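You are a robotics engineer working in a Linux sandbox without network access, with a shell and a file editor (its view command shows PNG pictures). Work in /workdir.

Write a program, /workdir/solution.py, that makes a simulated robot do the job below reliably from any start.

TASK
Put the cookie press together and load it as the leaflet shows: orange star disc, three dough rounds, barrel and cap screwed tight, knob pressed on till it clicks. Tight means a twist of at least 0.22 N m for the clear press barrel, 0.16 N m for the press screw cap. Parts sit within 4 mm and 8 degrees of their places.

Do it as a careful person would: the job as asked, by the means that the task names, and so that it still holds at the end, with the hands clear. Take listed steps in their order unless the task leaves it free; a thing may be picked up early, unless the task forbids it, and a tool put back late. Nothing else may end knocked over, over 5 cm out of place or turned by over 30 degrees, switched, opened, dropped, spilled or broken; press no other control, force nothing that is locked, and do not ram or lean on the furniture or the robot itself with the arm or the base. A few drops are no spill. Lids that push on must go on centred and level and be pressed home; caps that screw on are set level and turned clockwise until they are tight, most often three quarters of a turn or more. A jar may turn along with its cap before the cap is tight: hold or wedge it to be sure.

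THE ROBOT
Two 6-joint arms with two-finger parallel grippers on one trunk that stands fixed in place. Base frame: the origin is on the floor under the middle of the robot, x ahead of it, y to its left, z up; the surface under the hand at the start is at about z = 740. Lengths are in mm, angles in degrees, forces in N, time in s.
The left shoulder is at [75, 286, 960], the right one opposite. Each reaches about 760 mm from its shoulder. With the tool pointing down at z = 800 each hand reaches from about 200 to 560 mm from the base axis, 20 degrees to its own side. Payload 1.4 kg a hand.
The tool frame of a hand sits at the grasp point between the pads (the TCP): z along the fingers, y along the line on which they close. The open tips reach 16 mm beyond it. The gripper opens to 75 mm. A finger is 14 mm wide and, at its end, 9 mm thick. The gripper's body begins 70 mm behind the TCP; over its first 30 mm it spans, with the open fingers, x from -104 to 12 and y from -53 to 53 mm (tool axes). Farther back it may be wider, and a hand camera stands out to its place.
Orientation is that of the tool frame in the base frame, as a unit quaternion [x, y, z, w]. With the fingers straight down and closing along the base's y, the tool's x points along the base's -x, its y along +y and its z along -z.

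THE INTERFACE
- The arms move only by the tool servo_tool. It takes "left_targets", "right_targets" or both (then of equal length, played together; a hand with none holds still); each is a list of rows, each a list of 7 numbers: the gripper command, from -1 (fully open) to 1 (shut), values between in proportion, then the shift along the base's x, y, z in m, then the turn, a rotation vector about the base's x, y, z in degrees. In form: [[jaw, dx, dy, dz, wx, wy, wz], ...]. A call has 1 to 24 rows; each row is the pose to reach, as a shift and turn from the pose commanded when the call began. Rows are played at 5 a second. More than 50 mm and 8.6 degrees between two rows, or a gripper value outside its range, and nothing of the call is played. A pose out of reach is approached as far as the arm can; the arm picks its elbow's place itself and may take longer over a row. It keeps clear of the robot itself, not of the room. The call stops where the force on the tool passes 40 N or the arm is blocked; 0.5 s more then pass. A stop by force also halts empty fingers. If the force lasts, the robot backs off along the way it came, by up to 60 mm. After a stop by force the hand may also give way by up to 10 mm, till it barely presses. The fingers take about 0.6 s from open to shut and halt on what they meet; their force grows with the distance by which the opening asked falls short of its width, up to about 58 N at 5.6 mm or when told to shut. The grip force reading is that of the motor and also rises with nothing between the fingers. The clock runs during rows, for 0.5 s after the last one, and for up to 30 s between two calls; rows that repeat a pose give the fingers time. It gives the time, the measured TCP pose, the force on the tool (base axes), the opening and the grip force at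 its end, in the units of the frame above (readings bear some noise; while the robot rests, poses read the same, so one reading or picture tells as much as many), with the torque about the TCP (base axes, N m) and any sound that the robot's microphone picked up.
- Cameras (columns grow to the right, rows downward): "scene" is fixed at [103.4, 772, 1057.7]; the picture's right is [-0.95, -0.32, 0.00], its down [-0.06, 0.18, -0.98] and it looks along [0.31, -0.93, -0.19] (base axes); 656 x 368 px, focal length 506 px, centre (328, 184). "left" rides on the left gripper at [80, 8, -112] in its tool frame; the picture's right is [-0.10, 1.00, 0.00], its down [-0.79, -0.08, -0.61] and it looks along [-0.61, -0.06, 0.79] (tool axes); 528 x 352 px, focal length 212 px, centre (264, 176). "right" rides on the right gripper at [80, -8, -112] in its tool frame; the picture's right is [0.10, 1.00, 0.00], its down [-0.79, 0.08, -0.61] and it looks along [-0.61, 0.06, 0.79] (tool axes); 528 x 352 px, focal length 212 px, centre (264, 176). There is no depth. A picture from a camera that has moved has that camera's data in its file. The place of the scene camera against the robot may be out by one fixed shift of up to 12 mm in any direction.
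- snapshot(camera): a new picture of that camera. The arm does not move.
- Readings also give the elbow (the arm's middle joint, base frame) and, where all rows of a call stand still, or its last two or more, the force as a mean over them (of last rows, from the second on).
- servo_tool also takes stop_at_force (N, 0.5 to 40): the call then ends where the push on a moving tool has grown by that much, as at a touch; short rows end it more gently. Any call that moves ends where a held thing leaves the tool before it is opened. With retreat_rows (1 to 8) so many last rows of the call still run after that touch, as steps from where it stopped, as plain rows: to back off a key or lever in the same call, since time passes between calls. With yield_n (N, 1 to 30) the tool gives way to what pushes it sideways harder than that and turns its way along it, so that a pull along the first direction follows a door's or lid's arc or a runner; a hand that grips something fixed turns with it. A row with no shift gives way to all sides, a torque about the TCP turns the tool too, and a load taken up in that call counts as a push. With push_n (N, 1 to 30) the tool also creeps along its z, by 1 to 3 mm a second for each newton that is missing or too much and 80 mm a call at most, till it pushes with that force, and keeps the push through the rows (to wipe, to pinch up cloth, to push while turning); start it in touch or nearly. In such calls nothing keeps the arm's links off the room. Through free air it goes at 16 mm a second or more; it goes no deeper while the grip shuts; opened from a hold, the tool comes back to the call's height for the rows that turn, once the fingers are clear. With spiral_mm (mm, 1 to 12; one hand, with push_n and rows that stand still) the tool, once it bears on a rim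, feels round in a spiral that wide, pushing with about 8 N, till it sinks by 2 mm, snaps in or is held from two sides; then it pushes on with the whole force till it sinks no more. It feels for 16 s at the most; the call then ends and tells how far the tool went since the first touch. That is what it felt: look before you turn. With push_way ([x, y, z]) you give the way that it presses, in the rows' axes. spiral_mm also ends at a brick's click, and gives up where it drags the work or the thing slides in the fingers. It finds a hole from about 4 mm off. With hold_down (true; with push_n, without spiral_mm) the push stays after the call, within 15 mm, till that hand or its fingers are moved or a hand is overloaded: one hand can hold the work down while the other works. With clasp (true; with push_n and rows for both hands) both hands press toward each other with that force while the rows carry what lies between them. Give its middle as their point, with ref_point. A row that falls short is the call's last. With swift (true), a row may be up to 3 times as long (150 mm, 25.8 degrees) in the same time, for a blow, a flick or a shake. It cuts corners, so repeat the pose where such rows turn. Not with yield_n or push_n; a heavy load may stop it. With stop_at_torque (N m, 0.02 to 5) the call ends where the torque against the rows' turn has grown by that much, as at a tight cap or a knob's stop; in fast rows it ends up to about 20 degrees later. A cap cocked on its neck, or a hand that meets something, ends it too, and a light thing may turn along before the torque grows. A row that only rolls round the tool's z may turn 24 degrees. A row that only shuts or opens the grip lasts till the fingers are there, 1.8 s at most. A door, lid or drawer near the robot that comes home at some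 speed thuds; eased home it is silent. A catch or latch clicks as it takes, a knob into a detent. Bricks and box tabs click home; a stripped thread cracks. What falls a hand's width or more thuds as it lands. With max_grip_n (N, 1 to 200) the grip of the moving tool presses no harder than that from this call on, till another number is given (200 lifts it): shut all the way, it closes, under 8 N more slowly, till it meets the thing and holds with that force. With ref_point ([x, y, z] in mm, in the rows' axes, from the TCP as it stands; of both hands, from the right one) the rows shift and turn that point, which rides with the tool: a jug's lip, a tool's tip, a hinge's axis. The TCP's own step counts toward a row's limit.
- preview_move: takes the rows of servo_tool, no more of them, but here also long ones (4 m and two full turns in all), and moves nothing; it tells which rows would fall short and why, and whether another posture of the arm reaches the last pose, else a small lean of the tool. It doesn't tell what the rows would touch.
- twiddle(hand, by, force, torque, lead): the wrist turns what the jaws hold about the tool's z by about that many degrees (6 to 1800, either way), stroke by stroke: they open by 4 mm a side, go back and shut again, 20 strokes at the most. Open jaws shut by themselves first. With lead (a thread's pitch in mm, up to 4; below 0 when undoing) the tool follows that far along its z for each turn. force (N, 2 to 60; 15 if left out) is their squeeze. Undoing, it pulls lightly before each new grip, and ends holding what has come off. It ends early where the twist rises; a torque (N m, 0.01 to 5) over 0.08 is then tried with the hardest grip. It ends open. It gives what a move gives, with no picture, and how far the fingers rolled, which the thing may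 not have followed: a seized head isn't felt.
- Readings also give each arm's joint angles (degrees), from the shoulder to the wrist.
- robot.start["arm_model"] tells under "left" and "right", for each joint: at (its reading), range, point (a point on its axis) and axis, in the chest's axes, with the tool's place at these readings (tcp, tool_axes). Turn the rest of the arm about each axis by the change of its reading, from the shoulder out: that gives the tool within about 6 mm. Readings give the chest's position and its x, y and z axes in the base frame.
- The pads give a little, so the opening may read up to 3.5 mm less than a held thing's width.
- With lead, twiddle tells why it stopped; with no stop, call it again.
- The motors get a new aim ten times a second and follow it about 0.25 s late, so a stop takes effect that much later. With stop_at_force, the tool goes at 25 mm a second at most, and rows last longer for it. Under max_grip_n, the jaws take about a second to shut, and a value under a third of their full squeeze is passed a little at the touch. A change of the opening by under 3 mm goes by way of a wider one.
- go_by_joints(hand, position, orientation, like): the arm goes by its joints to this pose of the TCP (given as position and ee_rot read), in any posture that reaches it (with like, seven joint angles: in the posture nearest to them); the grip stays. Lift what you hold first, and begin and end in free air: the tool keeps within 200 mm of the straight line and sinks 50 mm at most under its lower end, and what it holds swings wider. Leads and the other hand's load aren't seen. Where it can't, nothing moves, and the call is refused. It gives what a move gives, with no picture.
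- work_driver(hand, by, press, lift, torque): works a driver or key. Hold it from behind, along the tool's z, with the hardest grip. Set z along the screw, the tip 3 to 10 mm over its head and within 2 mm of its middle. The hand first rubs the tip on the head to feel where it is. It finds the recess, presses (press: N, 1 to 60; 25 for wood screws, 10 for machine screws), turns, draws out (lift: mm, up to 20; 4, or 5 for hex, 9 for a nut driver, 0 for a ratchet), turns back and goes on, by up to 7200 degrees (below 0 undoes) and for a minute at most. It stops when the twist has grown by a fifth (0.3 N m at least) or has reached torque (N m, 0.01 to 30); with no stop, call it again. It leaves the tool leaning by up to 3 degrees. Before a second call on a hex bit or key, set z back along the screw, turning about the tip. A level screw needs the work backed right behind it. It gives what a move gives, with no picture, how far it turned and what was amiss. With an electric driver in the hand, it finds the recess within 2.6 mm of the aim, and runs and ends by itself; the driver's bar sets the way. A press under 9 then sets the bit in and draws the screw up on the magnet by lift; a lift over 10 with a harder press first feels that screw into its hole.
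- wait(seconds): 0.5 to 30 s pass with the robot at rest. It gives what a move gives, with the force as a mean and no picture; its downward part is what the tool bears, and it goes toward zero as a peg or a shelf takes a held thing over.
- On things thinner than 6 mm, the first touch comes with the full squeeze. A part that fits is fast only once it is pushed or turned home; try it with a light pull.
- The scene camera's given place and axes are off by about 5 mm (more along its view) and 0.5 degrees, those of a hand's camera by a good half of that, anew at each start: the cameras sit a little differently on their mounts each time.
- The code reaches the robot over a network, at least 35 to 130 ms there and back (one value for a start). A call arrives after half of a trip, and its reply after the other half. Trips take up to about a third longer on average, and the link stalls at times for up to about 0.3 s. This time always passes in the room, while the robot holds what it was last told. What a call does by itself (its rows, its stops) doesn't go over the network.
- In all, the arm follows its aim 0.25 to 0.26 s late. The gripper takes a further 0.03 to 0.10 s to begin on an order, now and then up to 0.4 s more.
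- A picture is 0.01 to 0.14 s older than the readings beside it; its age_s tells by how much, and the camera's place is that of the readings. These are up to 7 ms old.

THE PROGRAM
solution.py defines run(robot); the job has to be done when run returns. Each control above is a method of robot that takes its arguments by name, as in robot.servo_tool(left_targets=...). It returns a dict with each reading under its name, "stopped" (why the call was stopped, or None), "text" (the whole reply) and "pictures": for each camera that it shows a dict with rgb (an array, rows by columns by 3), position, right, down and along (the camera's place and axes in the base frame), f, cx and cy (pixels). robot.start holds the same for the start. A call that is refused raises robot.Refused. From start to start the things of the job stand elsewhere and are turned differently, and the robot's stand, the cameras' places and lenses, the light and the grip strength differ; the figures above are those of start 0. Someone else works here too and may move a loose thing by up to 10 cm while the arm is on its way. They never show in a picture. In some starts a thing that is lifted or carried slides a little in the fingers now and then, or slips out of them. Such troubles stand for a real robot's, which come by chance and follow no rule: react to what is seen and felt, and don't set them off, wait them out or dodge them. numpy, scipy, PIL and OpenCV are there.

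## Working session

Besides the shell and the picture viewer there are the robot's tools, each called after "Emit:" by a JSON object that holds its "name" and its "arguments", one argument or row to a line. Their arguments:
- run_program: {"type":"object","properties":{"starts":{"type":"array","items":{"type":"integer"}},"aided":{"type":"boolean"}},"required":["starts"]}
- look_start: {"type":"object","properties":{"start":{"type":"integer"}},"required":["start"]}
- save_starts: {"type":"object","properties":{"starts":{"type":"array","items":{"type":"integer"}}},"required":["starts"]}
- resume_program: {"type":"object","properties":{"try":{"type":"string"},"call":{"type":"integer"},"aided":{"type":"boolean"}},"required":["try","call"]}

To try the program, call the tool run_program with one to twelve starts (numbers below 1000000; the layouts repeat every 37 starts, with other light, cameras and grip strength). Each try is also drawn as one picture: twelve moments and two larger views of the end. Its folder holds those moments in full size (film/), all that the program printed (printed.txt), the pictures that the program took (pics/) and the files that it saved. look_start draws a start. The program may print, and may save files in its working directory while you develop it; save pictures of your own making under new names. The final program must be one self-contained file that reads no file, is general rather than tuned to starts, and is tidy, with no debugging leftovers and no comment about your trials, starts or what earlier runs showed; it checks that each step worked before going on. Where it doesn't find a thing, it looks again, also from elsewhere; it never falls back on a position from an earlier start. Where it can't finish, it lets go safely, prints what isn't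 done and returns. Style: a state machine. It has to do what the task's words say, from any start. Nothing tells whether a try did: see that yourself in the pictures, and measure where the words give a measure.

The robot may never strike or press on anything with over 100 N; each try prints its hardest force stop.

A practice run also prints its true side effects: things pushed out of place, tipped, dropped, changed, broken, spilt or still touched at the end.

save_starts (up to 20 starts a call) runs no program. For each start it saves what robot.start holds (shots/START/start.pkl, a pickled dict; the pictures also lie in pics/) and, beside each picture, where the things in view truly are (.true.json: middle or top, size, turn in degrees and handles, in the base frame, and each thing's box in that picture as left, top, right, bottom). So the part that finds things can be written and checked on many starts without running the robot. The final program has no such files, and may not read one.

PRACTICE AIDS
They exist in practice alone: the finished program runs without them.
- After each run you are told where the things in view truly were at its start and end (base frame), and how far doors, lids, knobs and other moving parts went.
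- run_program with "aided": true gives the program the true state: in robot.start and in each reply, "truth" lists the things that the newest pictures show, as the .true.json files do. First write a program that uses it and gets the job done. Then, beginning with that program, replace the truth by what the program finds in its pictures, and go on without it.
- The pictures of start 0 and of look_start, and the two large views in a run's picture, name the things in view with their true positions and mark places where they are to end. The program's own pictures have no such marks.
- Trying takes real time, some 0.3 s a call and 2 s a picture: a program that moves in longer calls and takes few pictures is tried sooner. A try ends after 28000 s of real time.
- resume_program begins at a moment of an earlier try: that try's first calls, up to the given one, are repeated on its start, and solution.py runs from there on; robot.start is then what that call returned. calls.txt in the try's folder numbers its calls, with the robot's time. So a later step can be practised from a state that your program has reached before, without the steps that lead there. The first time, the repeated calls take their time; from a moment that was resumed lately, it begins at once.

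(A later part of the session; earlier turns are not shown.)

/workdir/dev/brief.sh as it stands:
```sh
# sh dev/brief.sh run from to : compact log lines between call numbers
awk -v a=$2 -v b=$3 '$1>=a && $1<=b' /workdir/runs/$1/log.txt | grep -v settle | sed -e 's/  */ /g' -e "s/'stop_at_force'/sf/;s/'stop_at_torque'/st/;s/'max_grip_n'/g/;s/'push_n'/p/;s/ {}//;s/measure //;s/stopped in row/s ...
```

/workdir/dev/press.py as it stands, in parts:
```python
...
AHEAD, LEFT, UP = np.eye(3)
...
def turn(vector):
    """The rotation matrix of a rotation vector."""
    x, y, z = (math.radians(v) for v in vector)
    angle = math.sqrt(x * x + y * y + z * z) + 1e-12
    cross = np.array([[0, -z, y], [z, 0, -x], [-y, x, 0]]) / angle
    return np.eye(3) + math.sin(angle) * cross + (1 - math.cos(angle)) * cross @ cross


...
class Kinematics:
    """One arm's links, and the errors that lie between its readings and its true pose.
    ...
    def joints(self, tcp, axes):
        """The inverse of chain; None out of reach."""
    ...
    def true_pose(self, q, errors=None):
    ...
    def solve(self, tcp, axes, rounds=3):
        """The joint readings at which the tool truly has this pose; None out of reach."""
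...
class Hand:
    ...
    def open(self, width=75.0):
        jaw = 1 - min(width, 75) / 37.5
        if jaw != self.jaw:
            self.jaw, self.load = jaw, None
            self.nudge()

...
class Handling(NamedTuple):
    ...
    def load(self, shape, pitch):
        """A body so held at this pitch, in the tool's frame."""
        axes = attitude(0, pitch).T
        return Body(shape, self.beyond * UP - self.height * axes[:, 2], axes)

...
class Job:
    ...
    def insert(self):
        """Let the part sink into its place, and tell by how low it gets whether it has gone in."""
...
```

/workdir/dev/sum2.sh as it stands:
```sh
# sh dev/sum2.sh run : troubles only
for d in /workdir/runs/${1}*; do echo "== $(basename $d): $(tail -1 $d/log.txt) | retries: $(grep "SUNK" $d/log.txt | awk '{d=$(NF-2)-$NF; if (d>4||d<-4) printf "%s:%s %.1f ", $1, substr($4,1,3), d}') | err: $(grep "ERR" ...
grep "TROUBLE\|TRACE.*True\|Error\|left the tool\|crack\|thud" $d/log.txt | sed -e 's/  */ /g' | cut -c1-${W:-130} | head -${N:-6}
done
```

Emit:
{"name": "run_program", "arguments": {
  "starts": [200,129,130,131,132,133,134,135,136,137,138,139],
  "aided": true
}}

```text
start 200: the program ran to its end; ended at 817 s after 482 calls; force stops 0; side effects: none; picture: runs/063_start200/film.png
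truly, at the start (base frame, mm): press foot ring middle [510.0, -18.0, 752.0], turned -93.0 degrees; orange star disc middle [294.0, 49.0, 760.0], turned -84.0 degrees; cocoa dough round middle [530.0, -269.0, 752.0], turned -159.0 degrees; vanilla dough round middle [204.0, -79.0, 752.0], turned 127.0 degrees; cocoa dough round middle [239.0, -277.0, 752.0], turned 148.0 degrees; press plunger middle [280.0, -104.0, 785.0], turned 57.0 degrees; clear press barrel middle [410.0, 146.0, 787.0], turned 50.0 degrees; press screw cap middle [539.0, -147.0, 748.0], turned 144.0 degrees; red press knob middle [383.0, -88.0, 754.0], turned -89.0 degrees; yellow flower disc middle [214.0, 41.0, 760.0], turned -84.0 degrees; wooden disc rest middle [294.0, 49.0, 749.0], turned -84.0 degrees; blue clover disc middle [373.0, 57.0, 760.0], turned -84.0 degrees; small white board middle [313.0, -186.0, 743.0], turned -90.0 degrees; clear square lid middle [283.0, -472.0, 760.0], turned -90.0 degrees; brown carton middle [238.0, 314.0, 754.0], turned -86.0 degrees; yellow carton middle [348.0, 314.0, 754.0], turned -95.0 degrees
truly, at the end (base frame, mm): press foot ring middle [414.0, -42.0, 752.0], turned 38.0 degrees; cocoa dough round middle [414.0, -42.0, 765.0], turned -135.0 degrees; vanilla dough round middle [414.0, -42.0, 789.0], turned 141.0 degrees; cocoa dough round middle [415.0, -41.0, 813.0], turned 171.0 degrees; press plunger middle [413.0, -41.0, 870.0], turned -19.0 degrees; clear press barrel middle [414.0, -42.0, 800.0], turned 103.0 degrees; press screw cap middle [414.0, -42.0, 845.0], turned -26.0 degrees; red press knob middle [413.0, -41.0, 919.0], turned -149.0 degrees; brown carton middle [238.0, 314.0, 754.0], turned -86.0 degrees; clear square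 lid middle [283.0, -472.0, 760.0], turned -90.0 degrees; pink cookie mailer right inner wall middle [300.0, 423.0, 741.0], turned to -0.0 degrees (shut 90.0, open 0.0); yellow carton middle [348.0, 314.0, 754.0], turned -95.0 degrees; pink cookie mailer right outer wall middle [300.0, 486.0, 741.0], turned to -0.0 degrees (shut 90.0, open 0.0); pink cookie mailer right back ear middle [379.0, 497.0, 741.0], turned to 0.0 degrees (shut 90.0, open 0.0); small white board middle [313.0, -186.0, 743.0], turned -90.0 degrees; green carton middle [458.0, 314.0, 754.0], turned -87.0 degrees
truly, parts that move: pink cookie mailer right inner wall turns from 90 (shut) to 0 (open) degrees: -0 at the start, -0 to -0 on the way, -0 at the end; pink cookie mailer right back ear turns from 90 (shut) to 0 (open) degrees: 0 at the start, 0 to 0 on the way, 0 at the end; pink cookie mailer right wall top turns from 90 (shut) to 0 (open) degrees: -0 at the start, -0 to -0 on the way, -0 at the end; pink cookie mailer right outer wall turns from 90 (shut) to 0 (open) degrees: -0 at the start, -0 to -0 on the way, -0 at the end; pink cookie mailer right front ear turns from 90 (shut) to 0 (open) degrees: -0 at the start, -0 to -0 on the way, -0 at the end; pink cookie mailer front wall turns from 90 (shut) to 0 (open) degrees: 0 at the start, 0 to 0 on the way, 0 at the end
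done 8 t 817.0 cpu 83 rss 190

start 129: the program ran to its end; ended at 895 s after 524 calls; force stops 0; side effects: none; picture: runs/063_start129/film.png
truly, at the start (base frame, mm): press foot ring middle [458.0, 268.0, 752.0], turned 77.0 degrees; orange star disc middle [474.0, 115.0, 760.0], turned -91.0 degrees; cocoa dough round middle [377.0, -138.0, 755.0], turned 82.0 degrees; vanilla dough round middle [636.0, 51.0, 752.0], turned 133.0 degrees; cocoa dough round middle [369.0, 15.0, 752.0], turned -169.0 degrees; press plunger middle [631.0, -124.0, 785.0], turned 163.0 degrees; clear press barrel middle [608.0, 317.0, 787.0], turned 119.0 degrees; press screw cap middle [548.0, -181.0, 748.0], turned 92.0 degrees; red press knob middle [497.0, 43.0, 754.0], turned -130.0 degrees; clear square lid middle [433.0, -372.0, 760.0], turned -90.0 degrees; brown carton middle [388.0, 414.0, 754.0], turned -86.0 degrees; yellow flower disc middle [394.0, 116.0, 760.0], turned -91.0 degrees; clear gift box middle [433.0, -572.0, 758.0], turned -90.0 degrees; yellow carton middle [498.0, 414.0, 754.0], turned -95.0 degrees; wooden disc rest middle [474.0, 115.0, 749.0], turned -91.0 degrees; red divider strip middle [566.0, -477.0, 760.0], turned -90.0 degrees
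truly, at the end (base frame, mm): press foot ring middle [385.0, 205.0, 752.0], turned 67.0 degrees; cocoa dough round middle [386.0, 204.0, 813.0], turned 139.0 degrees; vanilla dough round middle [386.0, 205.0, 789.0], turned 51.0 degrees; cocoa dough round middle [386.0, 204.0, 765.0], turned -138.0 degrees; press plunger middle [385.0, 205.0, 870.0], turned -137.0 degrees; clear press barrel middle [385.0, 205.0, 800.0], turned -86.0 degrees; press screw cap middle [385.0, 205.0, 845.0], turned 58.0 degrees; red press knob middle [385.0, 205.0, 919.0], turned -111.0 degrees; brown carton middle [388.0, 414.0, 754.0], turned -86.0 degrees; clear square lid middle [433.0, -372.0, 760.0], turned -90.0 degrees; pink cookie mailer right front ear middle [371.0, 597.0, 741.0], turned to -0.0 degrees (shut 90.0, open 0.0); pink cookie mailer right inner wall middle [450.0, 523.0, 741.0], turned to -0.0 degrees (shut 90.0, open 0.0); yellow carton middle [498.0, 414.0, 754.0], turned -95.0 degrees; clear gift box middle [433.0, -572.0, 758.0], turned -90.0 degrees; pink cookie mailer right outer wall middle [450.0, 586.0, 741.0], turned to -0.0 degrees (shut 90.0, open 0.0); yellow flower disc middle [394.0, 116.0, 760.0], turned -91.0 degrees
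truly, parts that move: pink cookie mailer right inner wall turns from 90 (shut) to 0 (open) degrees: -0 at the start, -0 to -0 on the way, -0 at the end; pink cookie mailer right front ear turns from 90 (shut) to 0 (open) degrees: -0 at the start, -0 to -0 on the way, -0 at the end; pink cookie mailer right wall top turns from 90 (shut) to 0 (open) degrees: -0 at the start, -0 to -0 on the way, -0 at the end; pink cookie mailer right back ear turns from 90 (shut) to 0 (open) degrees: 0 at the start, 0 to 0 on the way, 0 at the end; pink cookie mailer right lid wing turns from 90 (shut) to 0 (open) degrees: 0 at the start, 0 to 0 on the way, 0 at the end; pink cookie mailer right outer wall turns from 90 (shut) to 0 (open) degrees: -0 at the start, -0 to -0 on the way, -0 at the end
feel_disc: the disc doesn't lie flat
done 8 t 894.5 cpu 77 rss 181

start 130: the program ran to its end; ended at 998 s after 553 calls; force stops 0; side effects: none; picture: runs/063_start130/film.png
truly, at the start (base frame, mm): press foot ring middle [487.0, 123.0, 752.0], turned 85.0 degrees; orange star disc middle [433.0, 204.0, 760.0], turned -88.0 degrees; cocoa dough round middle [478.0, 28.0, 758.0], turned -51.0 degrees; vanilla dough round middle [307.0, 14.0, 755.0], turned 79.0 degrees; cocoa dough round middle [383.0, -36.0, 756.0], turned -176.0 degrees; press plunger middle [542.0, -123.0, 785.0], turned -175.0 degrees; clear press barrel middle [485.0, 307.0, 787.0], turned 28.0 degrees; press screw cap middle [625.0, 11.0, 748.0], turned -172.0 degrees; red press knob middle [609.0, 181.0, 754.0], turned 72.0 degrees; clear square lid middle [383.0, -322.0, 760.0], turned -90.0 degrees; clear gift box middle [383.0, -522.0, 758.0], turned -90.0 degrees; yellow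 flower disc middle [353.0, 201.0, 760.0], turned -88.0 degrees; red divider strip middle [516.0, -427.0, 760.0], turned -90.0 degrees; red divider strip middle [549.0, -427.0, 760.0], turned -90.0 degrees; wooden disc rest middle [433.0, 204.0, 749.0], turned -88.0 degrees; wooden strip rack middle [566.0, -427.0, 749.0], turned -90.0 degrees
truly, at the end (base frame, mm): press foot ring middle [316.0, -97.0, 752.0], turned 45.0 degrees; cocoa dough round middle [317.0, -96.0, 813.0], turned -79.0 degrees; vanilla dough round middle [316.0, -95.0, 789.0], turned 155.0 degrees; cocoa dough round middle [317.0, -95.0, 765.0], turned 176.0 degrees; press plunger middle [317.0, -96.0, 870.0], turned -161.0 degrees; clear press barrel middle [316.0, -97.0, 800.0], turned 87.0 degrees; press screw cap middle [316.0, -97.0, 845.0], turned -37.0 degrees; red press knob middle [317.0, -96.0, 919.0], turned 27.0 degrees; clear square lid middle [383.0, -322.0, 760.0], turned -90.0 degrees; clear gift box middle [383.0, -522.0, 758.0], turned -90.0 degrees; yellow flower disc middle [353.0, 201.0, 760.0], turned -88.0 degrees; wooden disc rest middle [433.0, 204.0, 749.0], turned -88.0 degrees; red divider strip middle [516.0, -427.0, 760.0], turned -90.0 degrees; red divider strip middle [549.0, -427.0, 760.0], turned -90.0 degrees; blue clover disc middle [513.0, 206.0, 760.0], turned -88.0 degrees; wooden strip rack middle [566.0, -427.0, 749.0], turned -90.0 degrees
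truly, parts that move: pink cookie mailer right inner wall turns from 90 (shut) to 0 (open) degrees: -0 at the start, -0 to -0 on the way, -0 at the end; pink cookie mailer right wall top turns from 90 (shut) to 0 (open) degrees: -0 at the start, -0 to -0 on the way, -0 at the end; pink cookie mailer right front ear turns from 90 (shut) to 0 (open) degrees: -0 at the start, -0 to -0 on the way, -0 at the end; pink cookie mailer right outer wall turns from 90 (shut) to 0 (open) degrees: -0 at the start, -0 to -0 on the way, -0 at the end
place_ring: the left hand lost its load
relocate: the right hand lost its load
relocate: the right hand lost its load
done 8 t 997.5 cpu 158 rss 281

start 131: the program ran to its end; ended at 842 s after 499 calls; force stops 0; side effects: none; picture: runs/063_start131/film.png
truly, at the start (base frame, mm): press foot ring middle [463.0, 9.0, 752.0], turned -116.0 degrees; orange star disc middle [418.0, 105.0, 760.0], turned -91.0 degrees; cocoa dough round middle [441.0, -204.0, 752.0], turned -12.0 degrees; vanilla dough round middle [464.0, -86.0, 756.0], turned -148.0 degrees; cocoa dough round middle [362.0, 237.0, 752.0], turned 165.0 degrees; press plunger middle [647.0, 41.0, 785.0], turned 117.0 degrees; clear press barrel middle [352.0, -28.0, 787.0], turned 129.0 degrees; press screw cap middle [657.0, -155.0, 748.0], turned 32.0 degrees; red press knob middle [433.0, 176.0, 754.0], turned 58.0 degrees; small white board middle [413.0, -136.0, 743.0], turned -90.0 degrees; yellow flower disc middle [338.0, 106.0, 760.0], turned -91.0 degrees; brown carton middle [338.0, 364.0, 754.0], turned -86.0 degrees; wooden disc rest middle [418.0, 105.0, 749.0], turned -91.0 degrees; yellow carton middle [448.0, 364.0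, 754.0], turned -95.0 degrees; blue clover disc middle [498.0, 104.0, 760.0], turned -91.0 degrees; green carton middle [558.0, 364.0, 754.0], turned -87.0 degrees
truly, at the end (base frame, mm): press foot ring middle [295.0, 11.0, 752.0], turned 59.0 degrees; cocoa dough round middle [295.0, 11.0, 765.0], turned -10.0 degrees; vanilla dough round middle [295.0, 12.0, 789.0], turned -133.0 degrees; press plunger middle [295.0, 12.0, 870.0], turned 81.0 degrees; clear press barrel middle [295.0, 11.0, 800.0], turned -67.0 degrees; press screw cap middle [295.0, 11.0, 845.0], turned -106.0 degrees; red press knob middle [295.0, 12.0, 919.0], turned 71.0 degrees; brown carton middle [338.0, 364.0, 754.0], turned -86.0 degrees; clear square lid middle [383.0, -422.0, 760.0], turned -90.0 degrees; pink cookie mailer right front ear middle [321.0, 547.0, 741.0], turned to -0.0 degrees (shut 90.0, open 0.0); pink cookie mailer right inner wall middle [400.0, 473.0, 741.0], turned to -0.0 degrees (shut 90.0, open 0.0); pink cookie mailer right outer wall middle [400.0, 536.0, 741.0], turned to -0.0 degrees (shut 90.0, open 0.0); clear gift box middle [383.0, -622.0, 758.0], turned -90.0 degrees; yellow flower disc middle [338.0, 106.0, 760.0], turned -91.0 degrees; pink cookie mailer front wall middle [320.0, 659.0, 741.0], turned to 0.0 degrees (shut 90.0, open 0.0); red divider strip middle [516.0, -527.0, 760.0], turned -90.0 degrees
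truly, parts that move: pink cookie mailer right inner wall turns from 90 (shut) to 0 (open) degrees: -0 at the start, -0 to -0 on the way, -0 at the end; pink cookie mailer right wall top turns from 90 (shut) to 0 (open) degrees: -0 at the start, -0 to -0 on the way, -0 at the end; pink cookie mailer right front ear turns from 90 (shut) to 0 (open) degrees: -0 at the start, -0 to -0 on the way, -0 at the end; pink cookie mailer right outer wall turns from 90 (shut) to 0 (open) degrees: -0 at the start, -0 to -0 on the way, -0 at the end; pink cookie mailer front wall turns from 90 (shut) to 0 (open) degrees: 0 at the start, 0 to 0 on the way, 0 at the end
done 8 t 841.5 cpu 84 rss 181

start 132: the program ran to its end; ended at 763 s after 458 calls; force stops 0; side effects: none; picture: runs/063_start132/film.png
truly, at the start (base frame, mm): press foot ring middle [275.0, 280.0, 752.0], turned -164.0 degrees; orange star disc middle [367.0, 180.0, 760.0], turned -85.0 degrees; cocoa dough round middle [532.0, -94.0, 752.0], turned 164.0 degrees; vanilla dough round middle [251.0, -82.0, 758.0], turned -109.0 degrees; cocoa dough round middle [340.0, 41.0, 752.0], turned -49.0 degrees; press plunger middle [551.0, 182.0, 785.0], turned -161.0 degrees; clear press barrel middle [210.0, 84.0, 787.0], turned 58.0 degrees; press screw cap middle [451.0, 54.0, 748.0], turned -82.0 degrees; red press knob middle [530.0, 80.0, 754.0], turned -162.0 degrees; clear square lid middle [333.0, -322.0, 760.0], turned -90.0 degrees; clear gift box middle [333.0, -522.0, 758.0], turned -90.0 degrees; yellow flower disc middle [287.0, 172.0, 760.0], turned -85.0 degrees; red divider strip middle [466.0, -427.0, 760.0], turned -90.0 degrees; wooden disc rest middle [367.0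, 180.0, 749.0], turned -85.0 degrees; blue clover disc middle [446.0, 187.0, 760.0], turned -85.0 degrees; red divider strip middle [499.0, -427.0, 760.0], turned -90.0 degrees
truly, at the end (base frame, mm): press foot ring middle [382.0, 86.0, 752.0], turned -158.0 degrees; cocoa dough round middle [382.0, 86.0, 813.0], turned 175.0 degrees; vanilla dough round middle [382.0, 86.0, 789.0], turned -63.0 degrees; cocoa dough round middle [383.0, 86.0, 765.0], turned 11.0 degrees; press plunger middle [382.0, 86.0, 870.0], turned 65.0 degrees; clear press barrel middle [382.0, 86.0, 800.0], turned -137.0 degrees; press screw cap middle [382.0, 86.0, 845.0], turned 115.0 degrees; red press knob middle [382.0, 86.0, 919.0], turned 39.0 degrees; clear square lid middle [333.0, -322.0, 760.0], turned -90.0 degrees; clear gift box middle [333.0, -522.0, 758.0], turned -90.0 degrees; yellow flower disc middle [287.0, 172.0, 760.0], turned -85.0 degrees; red divider strip middle [466.0, -427.0, 760.0], turned -90.0 degrees; wooden disc rest middle [367.0, 180.0, 749.0], turned -85.0 degrees; red divider strip middle [499.0, -427.0, 760.0], turned -90.0 degrees; blue clover disc middle [446.0, 187.0, 760.0], turned -85.0 degrees; wooden strip rack middle [516.0, -427.0, 749.0], turned -90.0 degrees
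truly, parts that move: pink cookie mailer right inner wall turns from 90 (shut) to 0 (open) degrees: -0 at the start, -0 to -0 on the way, -0 at the end; pink cookie mailer right wall top turns from 90 (shut) to 0 (open) degrees: -0 at the start, -0 to -0 on the way, -0 at the end
feel_disc: the disc doesn't lie flat
done 8 t 763.0 cpu 77 rss 175

start 133: the program ran to its end; ended at 845 s after 512 calls; force stops 0; side effects: none; picture: runs/063_start133/film.png
truly, at the start (base frame, mm): press foot ring middle [406.0, -183.0, 752.0], turned -92.0 degrees; orange star disc middle [537.0, 179.0, 760.0], turned -81.0 degrees; cocoa dough round middle [643.0, -79.0, 752.0], turned -19.0 degrees; vanilla dough round middle [325.0, -85.0, 755.0], turned -139.0 degrees; cocoa dough round middle [408.0, -89.0, 758.0], turned 35.0 degrees; press plunger middle [401.0, 71.0, 785.0], turned -45.0 degrees; clear press barrel middle [507.0, 58.0, 787.0], turned -111.0 degrees; press screw cap middle [609.0, 60.0, 748.0], turned -87.0 degrees; red press knob middle [675.0, -146.0, 754.0], turned 11.0 degrees; yellow flower disc middle [458.0, 166.0, 760.0], turned -81.0 degrees; small white board middle [451.0, -84.0, 743.0], turned -93.0 degrees; wooden disc rest middle [537.0, 179.0, 749.0], turned -81.0 degrees; clear square lid middle [433.0, -372.0, 760.0], turned -90.0 degrees; blue clover disc middle [615.0, 192.0, 760.0], turned -81.0 degrees; brown carton middle [388.0, 414.0, 754.0], turned -86.0 degrees; yellow carton middle [498.0, 414.0, 754.0], turned -95.0 degrees
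truly, at the end (base frame, mm): press foot ring middle [373.0, 186.0, 752.0], turned -78.0 degrees; cocoa dough round middle [373.0, 185.0, 765.0], turned 161.0 degrees; press plunger middle [373.0, 186.0, 870.0], turned -44.0 degrees; clear press barrel middle [373.0, 186.0, 800.0], turned 162.0 degrees; press screw cap middle [373.0, 186.0, 845.0], turned 66.0 degrees; red press knob middle [373.0, 186.0, 919.0], turned 98.0 degrees; brown carton middle [388.0, 414.0, 754.0], turned -86.0 degrees; clear square lid middle [433.0, -372.0, 760.0], turned -90.0 degrees; pink cookie mailer right front ear middle [371.0, 597.0, 741.0], turned to -0.0 degrees (shut 90.0, open 0.0); yellow carton middle [498.0, 414.0, 754.0], turned -95.0 degrees; pink cookie mailer right inner wall middle [450.0, 523.0, 741.0], turned to -0.0 degrees (shut 90.0, open 0.0); clear gift box middle [433.0, -572.0, 758.0], turned -90.0 degrees; yellow flower disc middle [458.0, 166.0, 760.0], turned -81.0 degrees; red divider strip middle [566.0, -477.0, 760.0], turned -90.0 degrees; pink cookie mailer front wall middle [370.0, 709.0, 741.0], turned to 0.0 degrees (shut 90.0, open 0.0); red divider strip middle [599.0, -477.0, 760.0], turned -90.0 degrees
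truly, parts that move: pink cookie mailer right inner wall turns from 90 (shut) to 0 (open) degrees: -0 at the start, -0 to -0 on the way, -0 at the end; pink cookie mailer right front ear turns from 90 (shut) to 0 (open) degrees: -0 at the start, -0 to -0 on the way, -0 at the end; pink cookie mailer right wall top turns from 90 (shut) to 0 (open) degrees: -0 at the start, -0 to -0 on the way, -0 at the end; pink cookie mailer right outer wall turns from 90 (shut) to 0 (open) degrees: -0 at the start, -0 to -0 on the way, -0 at the end; pink cookie mailer front wall turns from 90 (shut) to 0 (open) degrees: 0 at the start, 0 to 0 on the way, 0 at the end
done 8 t 844.5 cpu 80 rss 179

start 134: the program ran to its end; ended at 681 s after 399 calls; force stops 0; side effects: none; picture: runs/063_start134/film.png
truly, at the start (base frame, mm): press foot ring middle [285.0, -76.0, 752.0], turned -103.0 degrees; orange star disc middle [344.0, 69.0, 760.0], turned -89.0 degrees; cocoa dough round middle [243.0, -272.0, 752.0], turned -140.0 degrees; vanilla dough round middle [455.0, -104.0, 752.0], turned -171.0 degrees; cocoa dough round middle [508.0, 117.0, 752.0], turned 69.0 degrees; press plunger middle [582.0, -72.0, 785.0], turned -16.0 degrees; clear press barrel middle [362.0, 242.0, 787.0], turned -123.0 degrees; press screw cap middle [528.0, -254.0, 748.0], turned 24.0 degrees; red press knob middle [355.0, 0.0, 754.0], turned 93.0 degrees; small white board middle [363.0, -186.0, 743.0], turned -90.0 degrees; pink cookie mailer right front ear middle [271.0, 497.0, 741.0], turned to -0.0 degrees (shut 90.0, open 0.0); pink cookie mailer right wall top middle [350.0, 454.0, 741.0], turned to -0.0 degrees (shut 90.0, open 0.0); pink cookie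 mailer right inner wall middle [350.0, 423.0, 741.0], turned to -0.0 degrees (shut 90.0, open 0.0); pink cookie mailer right outer wall middle [350.0, 486.0, 741.0], turned to -0.0 degrees (shut 90.0, open 0.0); brown carton middle [288.0, 314.0, 754.0], turned -86.0 degrees; pink cookie mailer front wall middle [270.0, 609.0, 741.0], turned to 0.0 degrees (shut 90.0, open 0.0)
truly, at the end (base frame, mm): press foot ring middle [297.0, -73.0, 752.0], turned -113.0 degrees; cocoa dough round middle [298.0, -74.0, 765.0], turned -109.0 degrees; vanilla dough round middle [297.0, -73.0, 789.0], turned -169.0 degrees; cocoa dough round middle [299.0, -74.0, 813.0], turned 25.0 degrees; press plunger middle [297.0, -74.0, 870.0], turned -3.0 degrees; clear press barrel middle [297.0, -73.0, 800.0], turned -11.0 degrees; press screw cap middle [297.0, -73.0, 845.0], turned -83.0 degrees; red press knob middle [297.0, -74.0, 919.0], turned 46.0 degrees; brown carton middle [288.0, 314.0, 754.0], turned -86.0 degrees; clear square lid middle [333.0, -472.0, 760.0], turned -90.0 degrees; pink cookie mailer right front ear middle [271.0, 497.0, 741.0], turned to -0.0 degrees (shut 90.0, open 0.0); pink cookie mailer right inner wall middle [350.0, 423.0, 741.0], turned to -0.0 degrees (shut 90.0, open 0.0); pink cookie mailer right outer wall middle [350.0, 486.0, 741.0], turned to -0.0 degrees (shut 90.0, open 0.0); yellow carton middle [398.0, 314.0, 754.0], turned -95.0 degrees; pink cookie mailer front wall middle [270.0, 609.0, 741.0], turned to 0.0 degrees (shut 90.0, open 0.0); small white board middle [363.0, -186.0, 743.0], turned -90.0 degrees
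truly, parts that move: pink cookie mailer right front ear turns from 90 (shut) to 0 (open) degrees: -0 at the start, -0 to -0 on the way, -0 at the end; pink cookie mailer right wall top turns from 90 (shut) to 0 (open) degrees: -0 at the start, -0 to -0 on the way, -0 at the end; pink cookie mailer right inner wall turns from 90 (shut) to 0 (open) degrees: -0 at the start, -0 to -0 on the way, -0 at the end; pink cookie mailer right outer wall turns from 90 (shut) to 0 (open) degrees: -0 at the start, -0 to -0 on the way, -0 at the end; pink cookie mailer front wall turns from 90 (shut) to 0 (open) degrees: 0 at the start, 0 to 0 on the way, 0 at the end
done 8 t 680.8 cpu 67 rss 165

start 135: the program ran to its end; ended at 712 s after 425 calls; force stops 0; side effects: none; picture: runs/063_start135/film.png
truly, at the start (base frame, mm): press foot ring middle [336.0, -45.0, 752.0], turned -175.0 degrees; orange star disc middle [485.0, 126.0, 760.0], turned -104.0 degrees; cocoa dough round middle [528.0, -218.0, 752.0], turned -135.0 degrees; vanilla dough round middle [645.0, 88.0, 752.0], turned -76.0 degrees; cocoa dough round middle [299.0, -214.0, 752.0], turned -135.0 degrees; press plunger middle [413.0, -215.0, 785.0], turned -105.0 degrees; clear press barrel middle [507.0, -22.0, 787.0], turned 156.0 degrees; press screw cap middle [623.0, -187.0, 748.0], turned -173.0 degrees; red press knob middle [629.0, -77.0, 754.0], turned -165.0 degrees; small white board middle [413.0, -136.0, 743.0], turned -90.0 degrees; clear square lid middle [383.0, -422.0, 760.0], turned -90.0 degrees; yellow flower disc middle [408.0, 145.0, 760.0], turned -104.0 degrees; wooden disc rest middle [485.0, 126.0, 749.0], turned -104.0 degrees; red divider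 strip middle [516.0, -527.0, 760.0], turned -90.0 degrees; blue clover disc middle [563.0, 106.0, 760.0], turned -104.0 degrees; red divider strip middle [549.0, -527.0, 760.0], turned -90.0 degrees
truly, at the end (base frame, mm): press foot ring middle [343.0, -64.0, 752.0], turned 172.0 degrees; cocoa dough round middle [343.0, -63.0, 813.0], turned -90.0 degrees; vanilla dough round middle [343.0, -65.0, 789.0], turned 179.0 degrees; cocoa dough round middle [342.0, -64.0, 765.0], turned -160.0 degrees; press plunger middle [343.0, -63.0, 870.0], turned -87.0 degrees; clear press barrel middle [343.0, -64.0, 800.0], turned -34.0 degrees; press screw cap middle [343.0, -64.0, 845.0], turned 25.0 degrees; red press knob middle [343.0, -63.0, 919.0], turned -147.0 degrees; brown carton middle [338.0, 364.0, 754.0], turned -86.0 degrees; clear square lid middle [383.0, -422.0, 760.0], turned -90.0 degrees; pink cookie mailer right inner wall middle [400.0, 473.0, 741.0], turned to -0.0 degrees (shut 90.0, open 0.0); yellow carton middle [448.0, 364.0, 754.0], turned -95.0 degrees; pink cookie mailer right outer wall middle [400.0, 536.0, 741.0], turned to -0.0 degrees (shut 90.0, open 0.0); clear gift box middle [383.0, -622.0, 758.0], turned -90.0 degrees; pink cookie mailer right back ear middle [479.0, 547.0, 741.0], turned to 0.0 degrees (shut 90.0, open 0.0); red divider strip middle [516.0, -527.0, 760.0], turned -90.0 degrees
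truly, parts that move: pink cookie mailer right inner wall turns from 90 (shut) to 0 (open) degrees: -0 at the start, -0 to -0 on the way, -0 at the end; pink cookie mailer right wall top turns from 90 (shut) to 0 (open) degrees: -0 at the start, -0 to -0 on the way, -0 at the end; pink cookie mailer right front ear turns from 90 (shut) to 0 (open) degrees: -0 at the start, -0 to -0 on the way, -0 at the end; pink cookie mailer right outer wall turns from 90 (shut) to 0 (open) degrees: -0 at the start, -0 to -0 on the way, -0 at the end; pink cookie mailer right back ear turns from 90 (shut) to 0 (open) degrees: 0 at the start, 0 to 0 on the way, 0 at the end
done 8 t 712.3 cpu 69 rss 163

start 136: the program ran to its end; ended at 783 s after 449 calls; force stops 0; side effects: none; picture: runs/063_start136/film.png
truly, at the start (base frame, mm): press foot ring middle [376.0, -89.0, 752.0], turned -142.0 degrees; orange star disc middle [422.0, 44.0, 760.0], turned -81.0 degrees; cocoa dough round middle [492.0, -56.0, 752.0], turned -25.0 degrees; vanilla dough round middle [597.0, -249.0, 752.0], turned -102.0 degrees; cocoa dough round middle [500.0, -212.0, 758.0], turned -59.0 degrees; press plunger middle [605.0, -73.0, 785.0], turned -97.0 degrees; clear press barrel middle [481.0, 160.0, 787.0], turned -143.0 degrees; press screw cap middle [620.0, -151.0, 748.0], turned -176.0 degrees; red press knob middle [630.0, 139.0, 754.0], turned 138.0 degrees; yellow flower disc middle [343.0, 31.0, 760.0], turned -81.0 degrees; wooden disc rest middle [422.0, 44.0, 749.0], turned -81.0 degrees; clear square lid middle [383.0, -472.0, 760.0], turned -90.0 degrees; blue clover disc middle [501.0, 58.0, 760.0], turned -81.0 degrees; brown carton middle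 [338.0, 314.0, 754.0], turned -86.0 degrees; yellow carton middle [448.0, 314.0, 754.0], turned -95.0 degrees; clear gift box middle [383.0, -672.0, 758.0], turned -90.0 degrees
truly, at the end (base frame, mm): press foot ring middle [385.0, -99.0, 752.0], turned -151.0 degrees; cocoa dough round middle [384.0, -98.0, 765.0], turned 63.0 degrees; vanilla dough round middle [385.0, -100.0, 789.0], turned -16.0 degrees; cocoa dough round middle [385.0, -99.0, 813.0], turned -28.0 degrees; press plunger middle [385.0, -98.0, 870.0], turned 27.0 degrees; clear press barrel middle [385.0, -99.0, 800.0], turned 93.0 degrees; press screw cap middle [385.0, -99.0, 845.0], turned 16.0 degrees; red press knob middle [385.0, -98.0, 919.0], turned 102.0 degrees; clear square lid middle [383.0, -472.0, 760.0], turned -90.0 degrees; small white board middle [430.0, -223.0, 743.0], turned -80.0 degrees; clear gift box middle [383.0, -672.0, 758.0], turned -90.0 degrees; red divider strip middle [516.0, -577.0, 760.0], turned -90.0 degrees; yellow flower disc middle [343.0, 31.0, 760.0], turned -81.0 degrees; red divider strip middle [549.0, -577.0, 760.0], turned -90.0 degrees
truly, parts that move: pink cookie mailer right inner wall turns from 90 (shut) to 0 (open) degrees: -0 at the start, -0 to -0 on the way, -0 at the end; pink cookie mailer right wall top turns from 90 (shut) to 0 (open) degrees: -0 at the start, -0 to -0 on the way, -0 at the end; pink cookie mailer right front ear turns from 90 (shut) to 0 (open) degrees: -0 at the start, -0 to -0 on the way, -0 at the end; pink cookie mailer right outer wall turns from 90 (shut) to 0 (open) degrees: -0 at the start, -0 to -0 on the way, -0 at the end
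done 8 t 783.4 cpu 73 rss 169

start 137: the program ran to its end; ended at 751 s after 428 calls; force stops 0; side effects: none; picture: runs/063_start137/film.png
truly, at the start (base frame, mm): press foot ring middle [376.0, 24.0, 752.0], turned 25.0 degrees; orange star disc middle [383.0, 138.0, 760.0], turned -86.0 degrees; cocoa dough round middle [235.0, 39.0, 752.0], turned 70.0 degrees; vanilla dough round middle [539.0, 66.0, 752.0], turned -3.0 degrees; cocoa dough round middle [279.0, -127.0, 755.0], turned 37.0 degrees; press plunger middle [564.0, 155.0, 785.0], turned 62.0 degrees; clear press barrel middle [378.0, 314.0, 787.0], turned 172.0 degrees; press screw cap middle [573.0, -56.0, 748.0], turned 75.0 degrees; red press knob middle [456.0, 218.0, 754.0], turned -81.0 degrees; small white board middle [349.0, -78.0, 743.0], turned -92.0 degrees; yellow flower disc middle [303.0, 133.0, 760.0], turned -86.0 degrees; wooden disc rest middle [383.0, 138.0, 749.0], turned -86.0 degrees; brown carton middle [288.0, 414.0, 754.0], turned -86.0 degrees; blue clover disc middle [463.0, 144.0, 760.0], turned -86.0 degrees; yellow carton middle [398.0, 414.0, 754.0], turned -95.0 degrees; clear square lid middle [333.0, -372.0, 760.0], turned -90.0 degrees
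truly, at the end (base frame, mm): press foot ring middle [362.0, 19.0, 752.0], turned 19.0 degrees; cocoa dough round middle [362.0, 19.0, 813.0], turned 68.0 degrees; vanilla dough round middle [362.0, 18.0, 789.0], turned -22.0 degrees; cocoa dough round middle [363.0, 20.0, 765.0], turned 42.0 degrees; press plunger middle [363.0, 19.0, 870.0], turned 33.0 degrees; clear press barrel middle [362.0, 19.0, 800.0], turned -68.0 degrees; press screw cap middle [362.0, 19.0, 845.0], turned -90.0 degrees; red press knob middle [363.0, 19.0, 919.0], turned -83.0 degrees; brown carton middle [288.0, 414.0, 754.0], turned -86.0 degrees; clear square lid middle [333.0, -372.0, 760.0], turned -90.0 degrees; yellow carton middle [398.0, 414.0, 754.0], turned -95.0 degrees; pink cookie mailer right inner wall middle [350.0, 523.0, 741.0], turned to -0.0 degrees (shut 90.0, open 0.0); clear gift box middle [333.0, -572.0, 758.0], turned -90.0 degrees; pink cookie mailer right front ear middle [271.0, 597.0, 741.0], turned to -0.0 degrees (shut 90.0, open 0.0); red divider strip middle [467.0, -477.0, 760.0], turned -90.0 degrees; pink cookie mailer right outer wall middle [350.0, 586.0, 741.0], turned to -0.0 degrees (shut 90.0, open 0.0)
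truly, parts that move: pink cookie mailer right inner wall turns from 90 (shut) to 0 (open) degrees: -0 at the start, -0 to -0 on the way, -0 at the end; pink cookie mailer right wall top turns from 90 (shut) to 0 (open) degrees: -0 at the start, -0 to -0 on the way, -0 at the end; pink cookie mailer right front ear turns from 90 (shut) to 0 (open) degrees: -0 at the start, -0 to -0 on the way, -0 at the end; pink cookie mailer right outer wall turns from 90 (shut) to 0 (open) degrees: -0 at the start, -0 to -0 on the way, -0 at the end
done 8 t 751.4 cpu 68 rss 168

start 138: the program ran to its end; ended at 801 s after 463 calls; force stops 0; side effects: none; picture: runs/063_start138/film.png
truly, at the start (base frame, mm): press foot ring middle [596.0, -136.0, 752.0], turned 42.0 degrees; orange star disc middle [494.0, 77.0, 760.0], turned -88.0 degrees; cocoa dough round middle [291.0, -104.0, 756.0], turned -109.0 degrees; vanilla dough round middle [384.0, -32.0, 752.0], turned -77.0 degrees; cocoa dough round middle [354.0, -225.0, 752.0], turned 139.0 degrees; press plunger middle [580.0, -51.0, 785.0], turned -169.0 degrees; clear press barrel middle [468.0, 178.0, 787.0], turned -165.0 degrees; press screw cap middle [503.0, -265.0, 748.0], turned 117.0 degrees; red press knob middle [320.0, -3.0, 754.0], turned -52.0 degrees; brown carton middle [338.0, 364.0, 754.0], turned -86.0 degrees; pink cookie mailer right inner wall middle [400.0, 473.0, 741.0], turned to -0.0 degrees (shut 90.0, open 0.0); pink cookie mailer right front ear middle [321.0, 547.0, 741.0], turned to -0.0 degrees (shut 90.0, open 0.0); pink cookie mailer right wall top middle [400.0, 504.0, 741.0], turned to -0.0 degrees (shut 90.0, open 0.0); yellow carton middle [448.0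, 364.0, 754.0], turned -95.0 degrees; pink cookie mailer right outer wall middle [400.0, 536.0, 741.0], turned to -0.0 degrees (shut 90.0, open 0.0); small white board middle [415.0, -127.0, 743.0], turned -86.0 degrees
truly, at the end (base frame, mm): press foot ring middle [321.0, 79.0, 752.0], turned -26.0 degrees; cocoa dough round middle [321.0, 79.0, 765.0], turned -87.0 degrees; vanilla dough round middle [322.0, 79.0, 789.0], turned -65.0 degrees; cocoa dough round middle [321.0, 80.0, 813.0], turned -114.0 degrees; press plunger middle [321.0, 80.0, 870.0], turned 155.0 degrees; clear press barrel middle [321.0, 79.0, 800.0], turned -26.0 degrees; press screw cap middle [321.0, 79.0, 845.0], turned -26.0 degrees; red press knob middle [321.0, 80.0, 919.0], turned -43.0 degrees; clear square lid middle [383.0, -422.0, 760.0], turned -90.0 degrees; pink cookie mailer right inner wall middle [400.0, 473.0, 741.0], turned to -0.0 degrees (shut 90.0, open 0.0); yellow carton middle [448.0, 364.0, 754.0], turned -95.0 degrees; pink cookie mailer right outer wall middle [400.0, 536.0, 741.0], turned to -0.0 degrees (shut 90.0, open 0.0); clear gift box middle [383.0, -622.0, 758.0], turned -90.0 degrees; pink cookie mailer front wall middle [320.0, 659.0, 741.0], turned to 0.0 degrees (shut 90.0, open 0.0); pink cookie mailer right back ear middle [479.0, 547.0, 741.0], turned to 0.0 degrees (shut 90.0, open 0.0); red divider strip middle [516.0, -527.0, 760.0], turned -90.0 degrees
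truly, parts that move: pink cookie mailer right inner wall turns from 90 (shut) to 0 (open) degrees: -0 at the start, -0 to -0 on the way, -0 at the end; pink cookie mailer right front ear turns from 90 (shut) to 0 (open) degrees: -0 at the start, -0 to -0 on the way, -0 at the end; pink cookie mailer right wall top turns from 90 (shut) to 0 (open) degrees: -0 at the start, -0 to -0 on the way, -0 at the end; pink cookie mailer right outer wall turns from 90 (shut) to 0 (open) degrees: -0 at the start, -0 to -0 on the way, -0 at the end; pink cookie mailer front wall turns from 90 (shut) to 0 (open) degrees: 0 at the start, 0 to 0 on the way, 0 at the end; pink cookie mailer right back ear turns from 90 (shut) to 0 (open) degrees: 0 at the start, 0 to 0 on the way, 0 at the end
tighten: the left hand lost its load
done 8 t 800.7 cpu 105 rss 220

start 139: the program ran to its end; ended at 792 s after 466 calls; force stops 0; side effects: none; picture: runs/063_start139/film.png
truly, at the start (base frame, mm): press foot ring middle [541.0, -35.0, 752.0], turned -79.0 degrees; orange star disc middle [369.0, 182.0, 760.0], turned -57.0 degrees; cocoa dough round middle [415.0, -133.0, 752.0], turned 63.0 degrees; vanilla dough round middle [284.0, 57.0, 752.0], turned -93.0 degrees; cocoa dough round middle [361.0, -4.0, 758.0], turned -100.0 degrees; press plunger middle [509.0, -118.0, 785.0], turned -49.0 degrees; clear press barrel middle [339.0, -133.0, 787.0], turned 13.0 degrees; press screw cap middle [573.0, 143.0, 748.0], turned 93.0 degrees; red press knob middle [557.0, 328.0, 754.0], turned -131.0 degrees; yellow flower disc middle [302.0, 138.0, 760.0], turned -57.0 degrees; wooden disc rest middle [369.0, 182.0, 749.0], turned -57.0 degrees; blue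 clover disc middle [436.0, 225.0, 760.0], turned -57.0 degrees; small white board middle [352.0, -37.0, 743.0], turned -85.0 degrees; clear square lid middle [333.0, -322.0, 760.0], turned -90.0 degrees; brown carton middle [288.0, 464.0, 754.0], turned -86.0 degrees; yellow carton middle [398.0, 464.0, 754.0], turned -95.0 degrees
truly, at the end (base frame, mm): press foot ring middle [395.0, 70.0, 752.0], turned -70.0 degrees; cocoa dough round middle [396.0, 69.0, 813.0], turned 111.0 degrees; vanilla dough round middle [395.0, 71.0, 789.0], turned -68.0 degrees; cocoa dough round middle [394.0, 69.0, 765.0], turned -85.0 degrees; press plunger middle [394.0, 70.0, 870.0], turned -30.0 degrees; clear press barrel middle [395.0, 70.0, 800.0], turned -165.0 degrees; press screw cap middle [395.0, 70.0, 845.0], turned -115.0 degrees; red press knob middle [394.0, 70.0, 919.0], turned -168.0 degrees; brown carton middle [288.0, 464.0, 754.0], turned -86.0 degrees; clear square lid middle [333.0, -322.0, 760.0], turned -90.0 degrees; clear gift box middle [333.0, -522.0, 758.0], turned -90.0 degrees; yellow carton middle [398.0, 464.0, 754.0], turned -95.0 degrees; pink cookie mailer right inner wall middle [350.0, 573.0, 741.0], turned to -0.0 degrees (shut 90.0, open 0.0); red divider strip middle [466.0, -427.0, 760.0], turned -90.0 degrees; yellow flower disc middle [302.0, 138.0, 760.0], turned -57.0 degrees; wooden disc rest middle [369.0, 182.0, 749.0], turned -57.0 degrees
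truly, parts that move: pink cookie mailer right inner wall turns from 90 (shut) to 0 (open) degrees: -0 at the start, -0 to -0 on the way, -0 at the end; pink cookie mailer right front ear turns from 90 (shut) to 0 (open) degrees: -0 at the start, -0 to -0 on the way, -0 at the end; pink cookie mailer right wall top turns from 90 (shut) to 0 (open) degrees: -0 at the start, -0 to -0 on the way, -0 at the end
done 8 t 792.0 cpu 75 rss 172
```

```bash
cd /workdir; python3 - <<'E'
import glob,json,numpy as np
for p in sorted(glob.glob('runs/062_start200/pics/*.json'))[17:]:
    j=json.load(open(p));print(p.split('/')[-1][:-5],[int(x) for x in j['position']],end=' | ')
E
echo; grep snapshot runs/062_start200/calls.txt | awk '{printf "%s:%d ",$1,$2}'; echo; N=5 sh dev/sum2.sh 063 | cut -c1-220
```

```text
039_right [472, 54, 930] | 044_right [479, 57, 877] | 051_right [371, -96, 906] | 060_right [372, -96, 911] | 063_right [227, -50, 897] | 069_right [231, -40, 846] | 074_right [332, -87, 942] | 097_right [320, -69, 917] | 119_left [337, 179, 989] | 125_left [335, 178, 937] | 129_left [321, 37, 999] | 147_right [315, -74, 1004] | 150_right [444, -45, 1001] | 164_right [446, -46, 1006] | 177_right [447, -53, 1007] | 182_right [446, -48, 951] | 186_right [465, -202, 1073] | 207_right [320, -79, 981] | 216_right [323, -79, 988] | 219_right [449, -282, 930] | 224_right [450, -283, 873] | 228_right [380, -279, 910] | 236_right [375, -279, 912] | 240_right [380, -278, 923] | 244_right [380, -278, 871] | 248_right [319, -82, 1016] | 262_right [322, -79, 1000] | 265_right [222, -157, 964] | 270_right [222, -156, 917] | 275_right [450, 9, 959] | 284_right [449, 9, 967] | 287_right [170, -94, 925] | 292_right [121, -95, 873] | 296_right [279, -154, 909] | 304_right [280, -158, 917]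 | 307_right [280, -159, 923] | 311_right [280, -159, 871] | 315_right [322, -78, 1015] | 326_right [323, -79, 1001] | 329_right [173, -292, 924] | 333_right [158, -293, 871] | 338_right [279, -163, 907] | 346_right [278, -166, 916] | 349_right [279, -164, 923] | 353_right [276, -165, 870] | 357_right [323, -81, 1012] | 370_right [323, -79, 999] | 373_right [449, 8, 975] | 377_right [450, 10, 924] | 383_right [322, -81, 1056] | 397_right [316, -84, 1056] | 399_right [500, -231, 914] | 406_right [505, -228, 860] | 410_right [314, -90, 1058] | 425_right [316, -86, 1061] | 428_right [448, -51, 1017] | 440_right [448, -57, 1023] | 455_right [449, -54, 1026] | 459_right [450, -54, 969] | 463_right [470, -157, 1092] | 476_right [400, -158, 1000] | 484_right [408, -154, 1016] | 488_right [386, -164, 1050] | 490_right [533, -170, 1020] | 495_right [531, -168, 970] | 499_right [466, -203, 1093] | 520_right [395, -116, 1000] | 527_right [393, -118, 1025] | 531_right [349, -156, 920] | 538_right [352, -155, 873] | 543_right [452, -50, 1080] | 557_right [367, -169, 1057] | 559_right [376, -168, 1063] | 
3:5 5:7 7:11 9:13 11:16 13:19 15:21 18:27 20:29 22:33 24:36 26:38 28:41 30:44 32:78 36:83 41:98 48:106 51:112 56:119 60:124 80:149 98:185 103:192 107:198 122:225 125:230 137:255 149:280 153:285 157:291 176:331 184:341 187:348 191:354 195:359 203:368 206:370 210:377 214:383 227:400 230:409 234:415 239:425 247:434 250:442 255:450 259:456 266:465 269:467 273:474 277:480 287:491 290:498 294:505 298:512 306:521 309:524 313:530 317:536 329:551 332:560 336:565 341:574 355:592 357:596 363:604 367:610 382:633 384:637 396:663 410:692 414:697 418:702 430:732 438:745 441:752 443:757 448:763 452:768 472:807 479:815 483:823 489:830 494:840 508:860 510:861 
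== 063_start129: 524 t894 END 8 | retries:  | err: 
92 t166 TROUBLE the disc doesn't lie flat
494 t849 TRACE knob True [454.8 31.1 740. ] true [440, 27, 754] y-132 T0 z740
497 t856 TRACE knob True [419.4 21.1 740. ] true [420, 21, 754] y-132 T0 z740
== 063_start130: 553 t998 END 8 | retries: 142:bar 5.7 316:van 5.2  | err: 
40 t89 . l {} foot [420.5 33.5 858.4] yaw-54 F [ 5.5 -4.1 0.8] Tz 0.01 w 15.6 stopped in row 9 (left hand): the held thing left th
40 t89 TROUBLE the left hand lost its load
280 t511 . r {} foot [301.6 102. 847.4] yaw15 F [-3.7 -7.5 -1.4] Tz -0.03 w 21.1 stopped in row 10 (right hand): the held thing le
280 t511 TROUBLE the right hand lost its load
353 t658 . r {} foot [ 434.1 -105. 782.9] yaw27 F [-0.8 -0.1 0.3] Tz -0.01 w 18.0 stopped in row 11 (right hand): the held thing l
== 063_start131: 499 t842 END 8 | retries:  | err: 
== 063_start132: 458 t763 END 8 | retries:  | err: 
94 t164 TROUBLE the disc doesn't lie flat
== 063_start133: 512 t844 END 8 | retries: 118:bar 5.6  | err: 
== 063_start134: 399 t681 END 8 | retries: 51:ora -5.1  | err: 
207 t358 . r {} tcp [293.3 -76.6 862.1] yaw44 F [-0.1 -0.1 0.6] Tz 0.02 w 64.1 {'heard': 'thud'}
== 063_start135: 425 t712 END 8 | retries: 408:kno 9.7  | err: 
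182 t324 . r {} tcp [338.1 -51.3 863.8] yaw42 F [-0.3 -0.5 0.5] Tz 0.0 w 63.9 {'heard': 'thud'}
== 063_start136: 449 t783 END 8 | retries: 190:coc -5.0 328:plu -4.4  | err: 
== 063_start137: 428 t751 END 8 | retries: 50:ora -4.6  | err: 42:ora(2.5,0.5,-2.6)p21 
255 t448 TRACE cocoa round True [305.2 280. 740. ] true [315, 282, 752] y114 T0 z740
== 063_start138: 463 t801 END 8 | retries: 290:coc -7.1 341:plu -4.6  | err: 
32 t74 TRACE ring True [ 548.6 -188. 740. ] true [542, -199, 752] y41 T0 z740
34 t80 TRACE ring True [ 540. -202. 740.] true [538, -203, 752] y41 T0 z740
150 t267 . l {} foot [325.1 80.6 791.6] yaw71 F [0.6 0.7 0.1] Tz -0.05 w 0.3 stopped in row 5 (left hand): the held thing left the
150 t267 TROUBLE the left hand lost its load
243 t440 . l {} tcp [320.8 85.9 863.6] yaw-39 F [-1.4 1.2 1.1] Tz 0.0 w 64.7 {'heard': 'thud'}
== 063_start139: 466 t792 END 8 | retries: 72:ora -4.5  | err: 
248 t435 . l {} tcp [403.3 75.3 861.9] yaw-33 F [ 0.7 -0.2 0.5] Tz -0.01 w 64.6 {'heard': 'thud'}
== 063_start200: 482 t817 END 8 | retries: 339:plu -4.4  | err: 
```

```bash
cd /workdir; sed -n '417,432p;452,473p' runs/062_start200/calls.txt | awk '{printf "%s:%s:%s ",$1,$2,substr($4,1,3)}'; echo; sh dev/brief.sh 063_start200 425 450 140
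```

```text
417:701.9:ser 418:702.0:sna 419:708.5:ser 420:709.3:ser 421:710.6:ser 422:713.4:ser 423:714.6:ser 424:721.2:ser 425:722.2:ser 426:724.2:ser 427:729.2:ser 428:730.0:ser 429:732.2:ser 430:732.3:sna 431:734.9:ser 432:736.3:ser 452:768.4:sna 453:774.7:ser 454:775.7:ser 455:777.1:ser 456:779.9:ser 457:781.6:ser 458:787.3:ser 459:788.2:ser 460:789.3:ser 461:790.3:ser 462:791.3:ser 463:792.2:ser 464:793.2:ser 465:794.2:ser 466:795.2:ser 467:796.1:ser 468:798.1:ser 469:803.2:ser 470:804.1:ser 471:807.1:ser 472:807.2:sna 473:809.7:ser 
425 t717 . r {p: 5.0} foot [403.3 -44.8 740.4] yaw37 F [ 0.2 0.4 -2.9] Tz -0.01 w 56.8 
426 t718 . r {p: 5.0} foot [404.6 -44. 739.3] yaw37 F [6.3 4.9 0.1] Tz -0.01 w 56.8 
426 t718 SUNK press to -0.7 want 0
427 t719 . r foot [403.2 -45.3 739.7] yaw37 F [-0.2 -0.8 -3.1] Tz 0.01 w 56.8 
428 t720 . r tcp [405.7 -44.1 862.7] yaw37 F [-0.1 0.7 -0.6] Tz 0.01 w 75.0 
429 t722 . r tcp [405.1 -42.6 917.5] yaw37 F [-0.7 -1. -0.9] Tz -0.01 w 75.0 
430 t722 press True q0.39 [403.8 -44.2 740. ] moved [-0.2 0.6 0. ] true [414, -42, 752] y38 T0 z740 
430 t722 FETCH knob
430 t722 RELOCATE knob
435 t742 knob True q0.51 [373.6 -91.2 739.9] moved [ 0.8 -0.4 0. ] true [383, -88, 754] y-89 T0 z740 
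438 t748 . l {g: 200} tcp [373.7 -91.9 769.4] yaw-156 F [-0.1 -0.9 2.2] Tz 0.01 w 34.1 
445 t758 . l {p: 5.0} foot [287.5 -87.4 741.5] yaw-89 F [-0.3 0.9 -0.1] Tz -0.03 w 34.1 
446 t760 . l {p: 5.0} foot [287.8 -88.3 739.2] yaw-89 F [-1.2 2.3 3.3] Tz -0.03 w 34.1 
447 t761 . l {p: 5.0} foot [288.3 -88.5 739.1] yaw-89 F [ 1. -0.9 4.1] Tz 0.01 w 34.1 
447 t761 SUNK knob to -0.9 want 0
```

```bash
cd /workdir; cat > solution.py <<'E'
import sys; sys.path.insert(0,'/workdir/dev')
from press import *
def run(robot):
    np.set_printoptions(precision=1,suppress=True)
    s=robot.start;a=Kinematics(-1)
    print(s['right_position'],s['right_joint angles'],s['right_torque'],s['stopped'],s['left_position'])
    q=a.joints(np.array(s['right_position']),Rotation.from_quat(s['right_ee_rot']).as_matrix());tcp,ax=a.true_pose(q)
    for t in range(-66,170,22): print(t,a.solve(tcp,turn(-t*UP)@ax))
E
```

```text
(no output)
```

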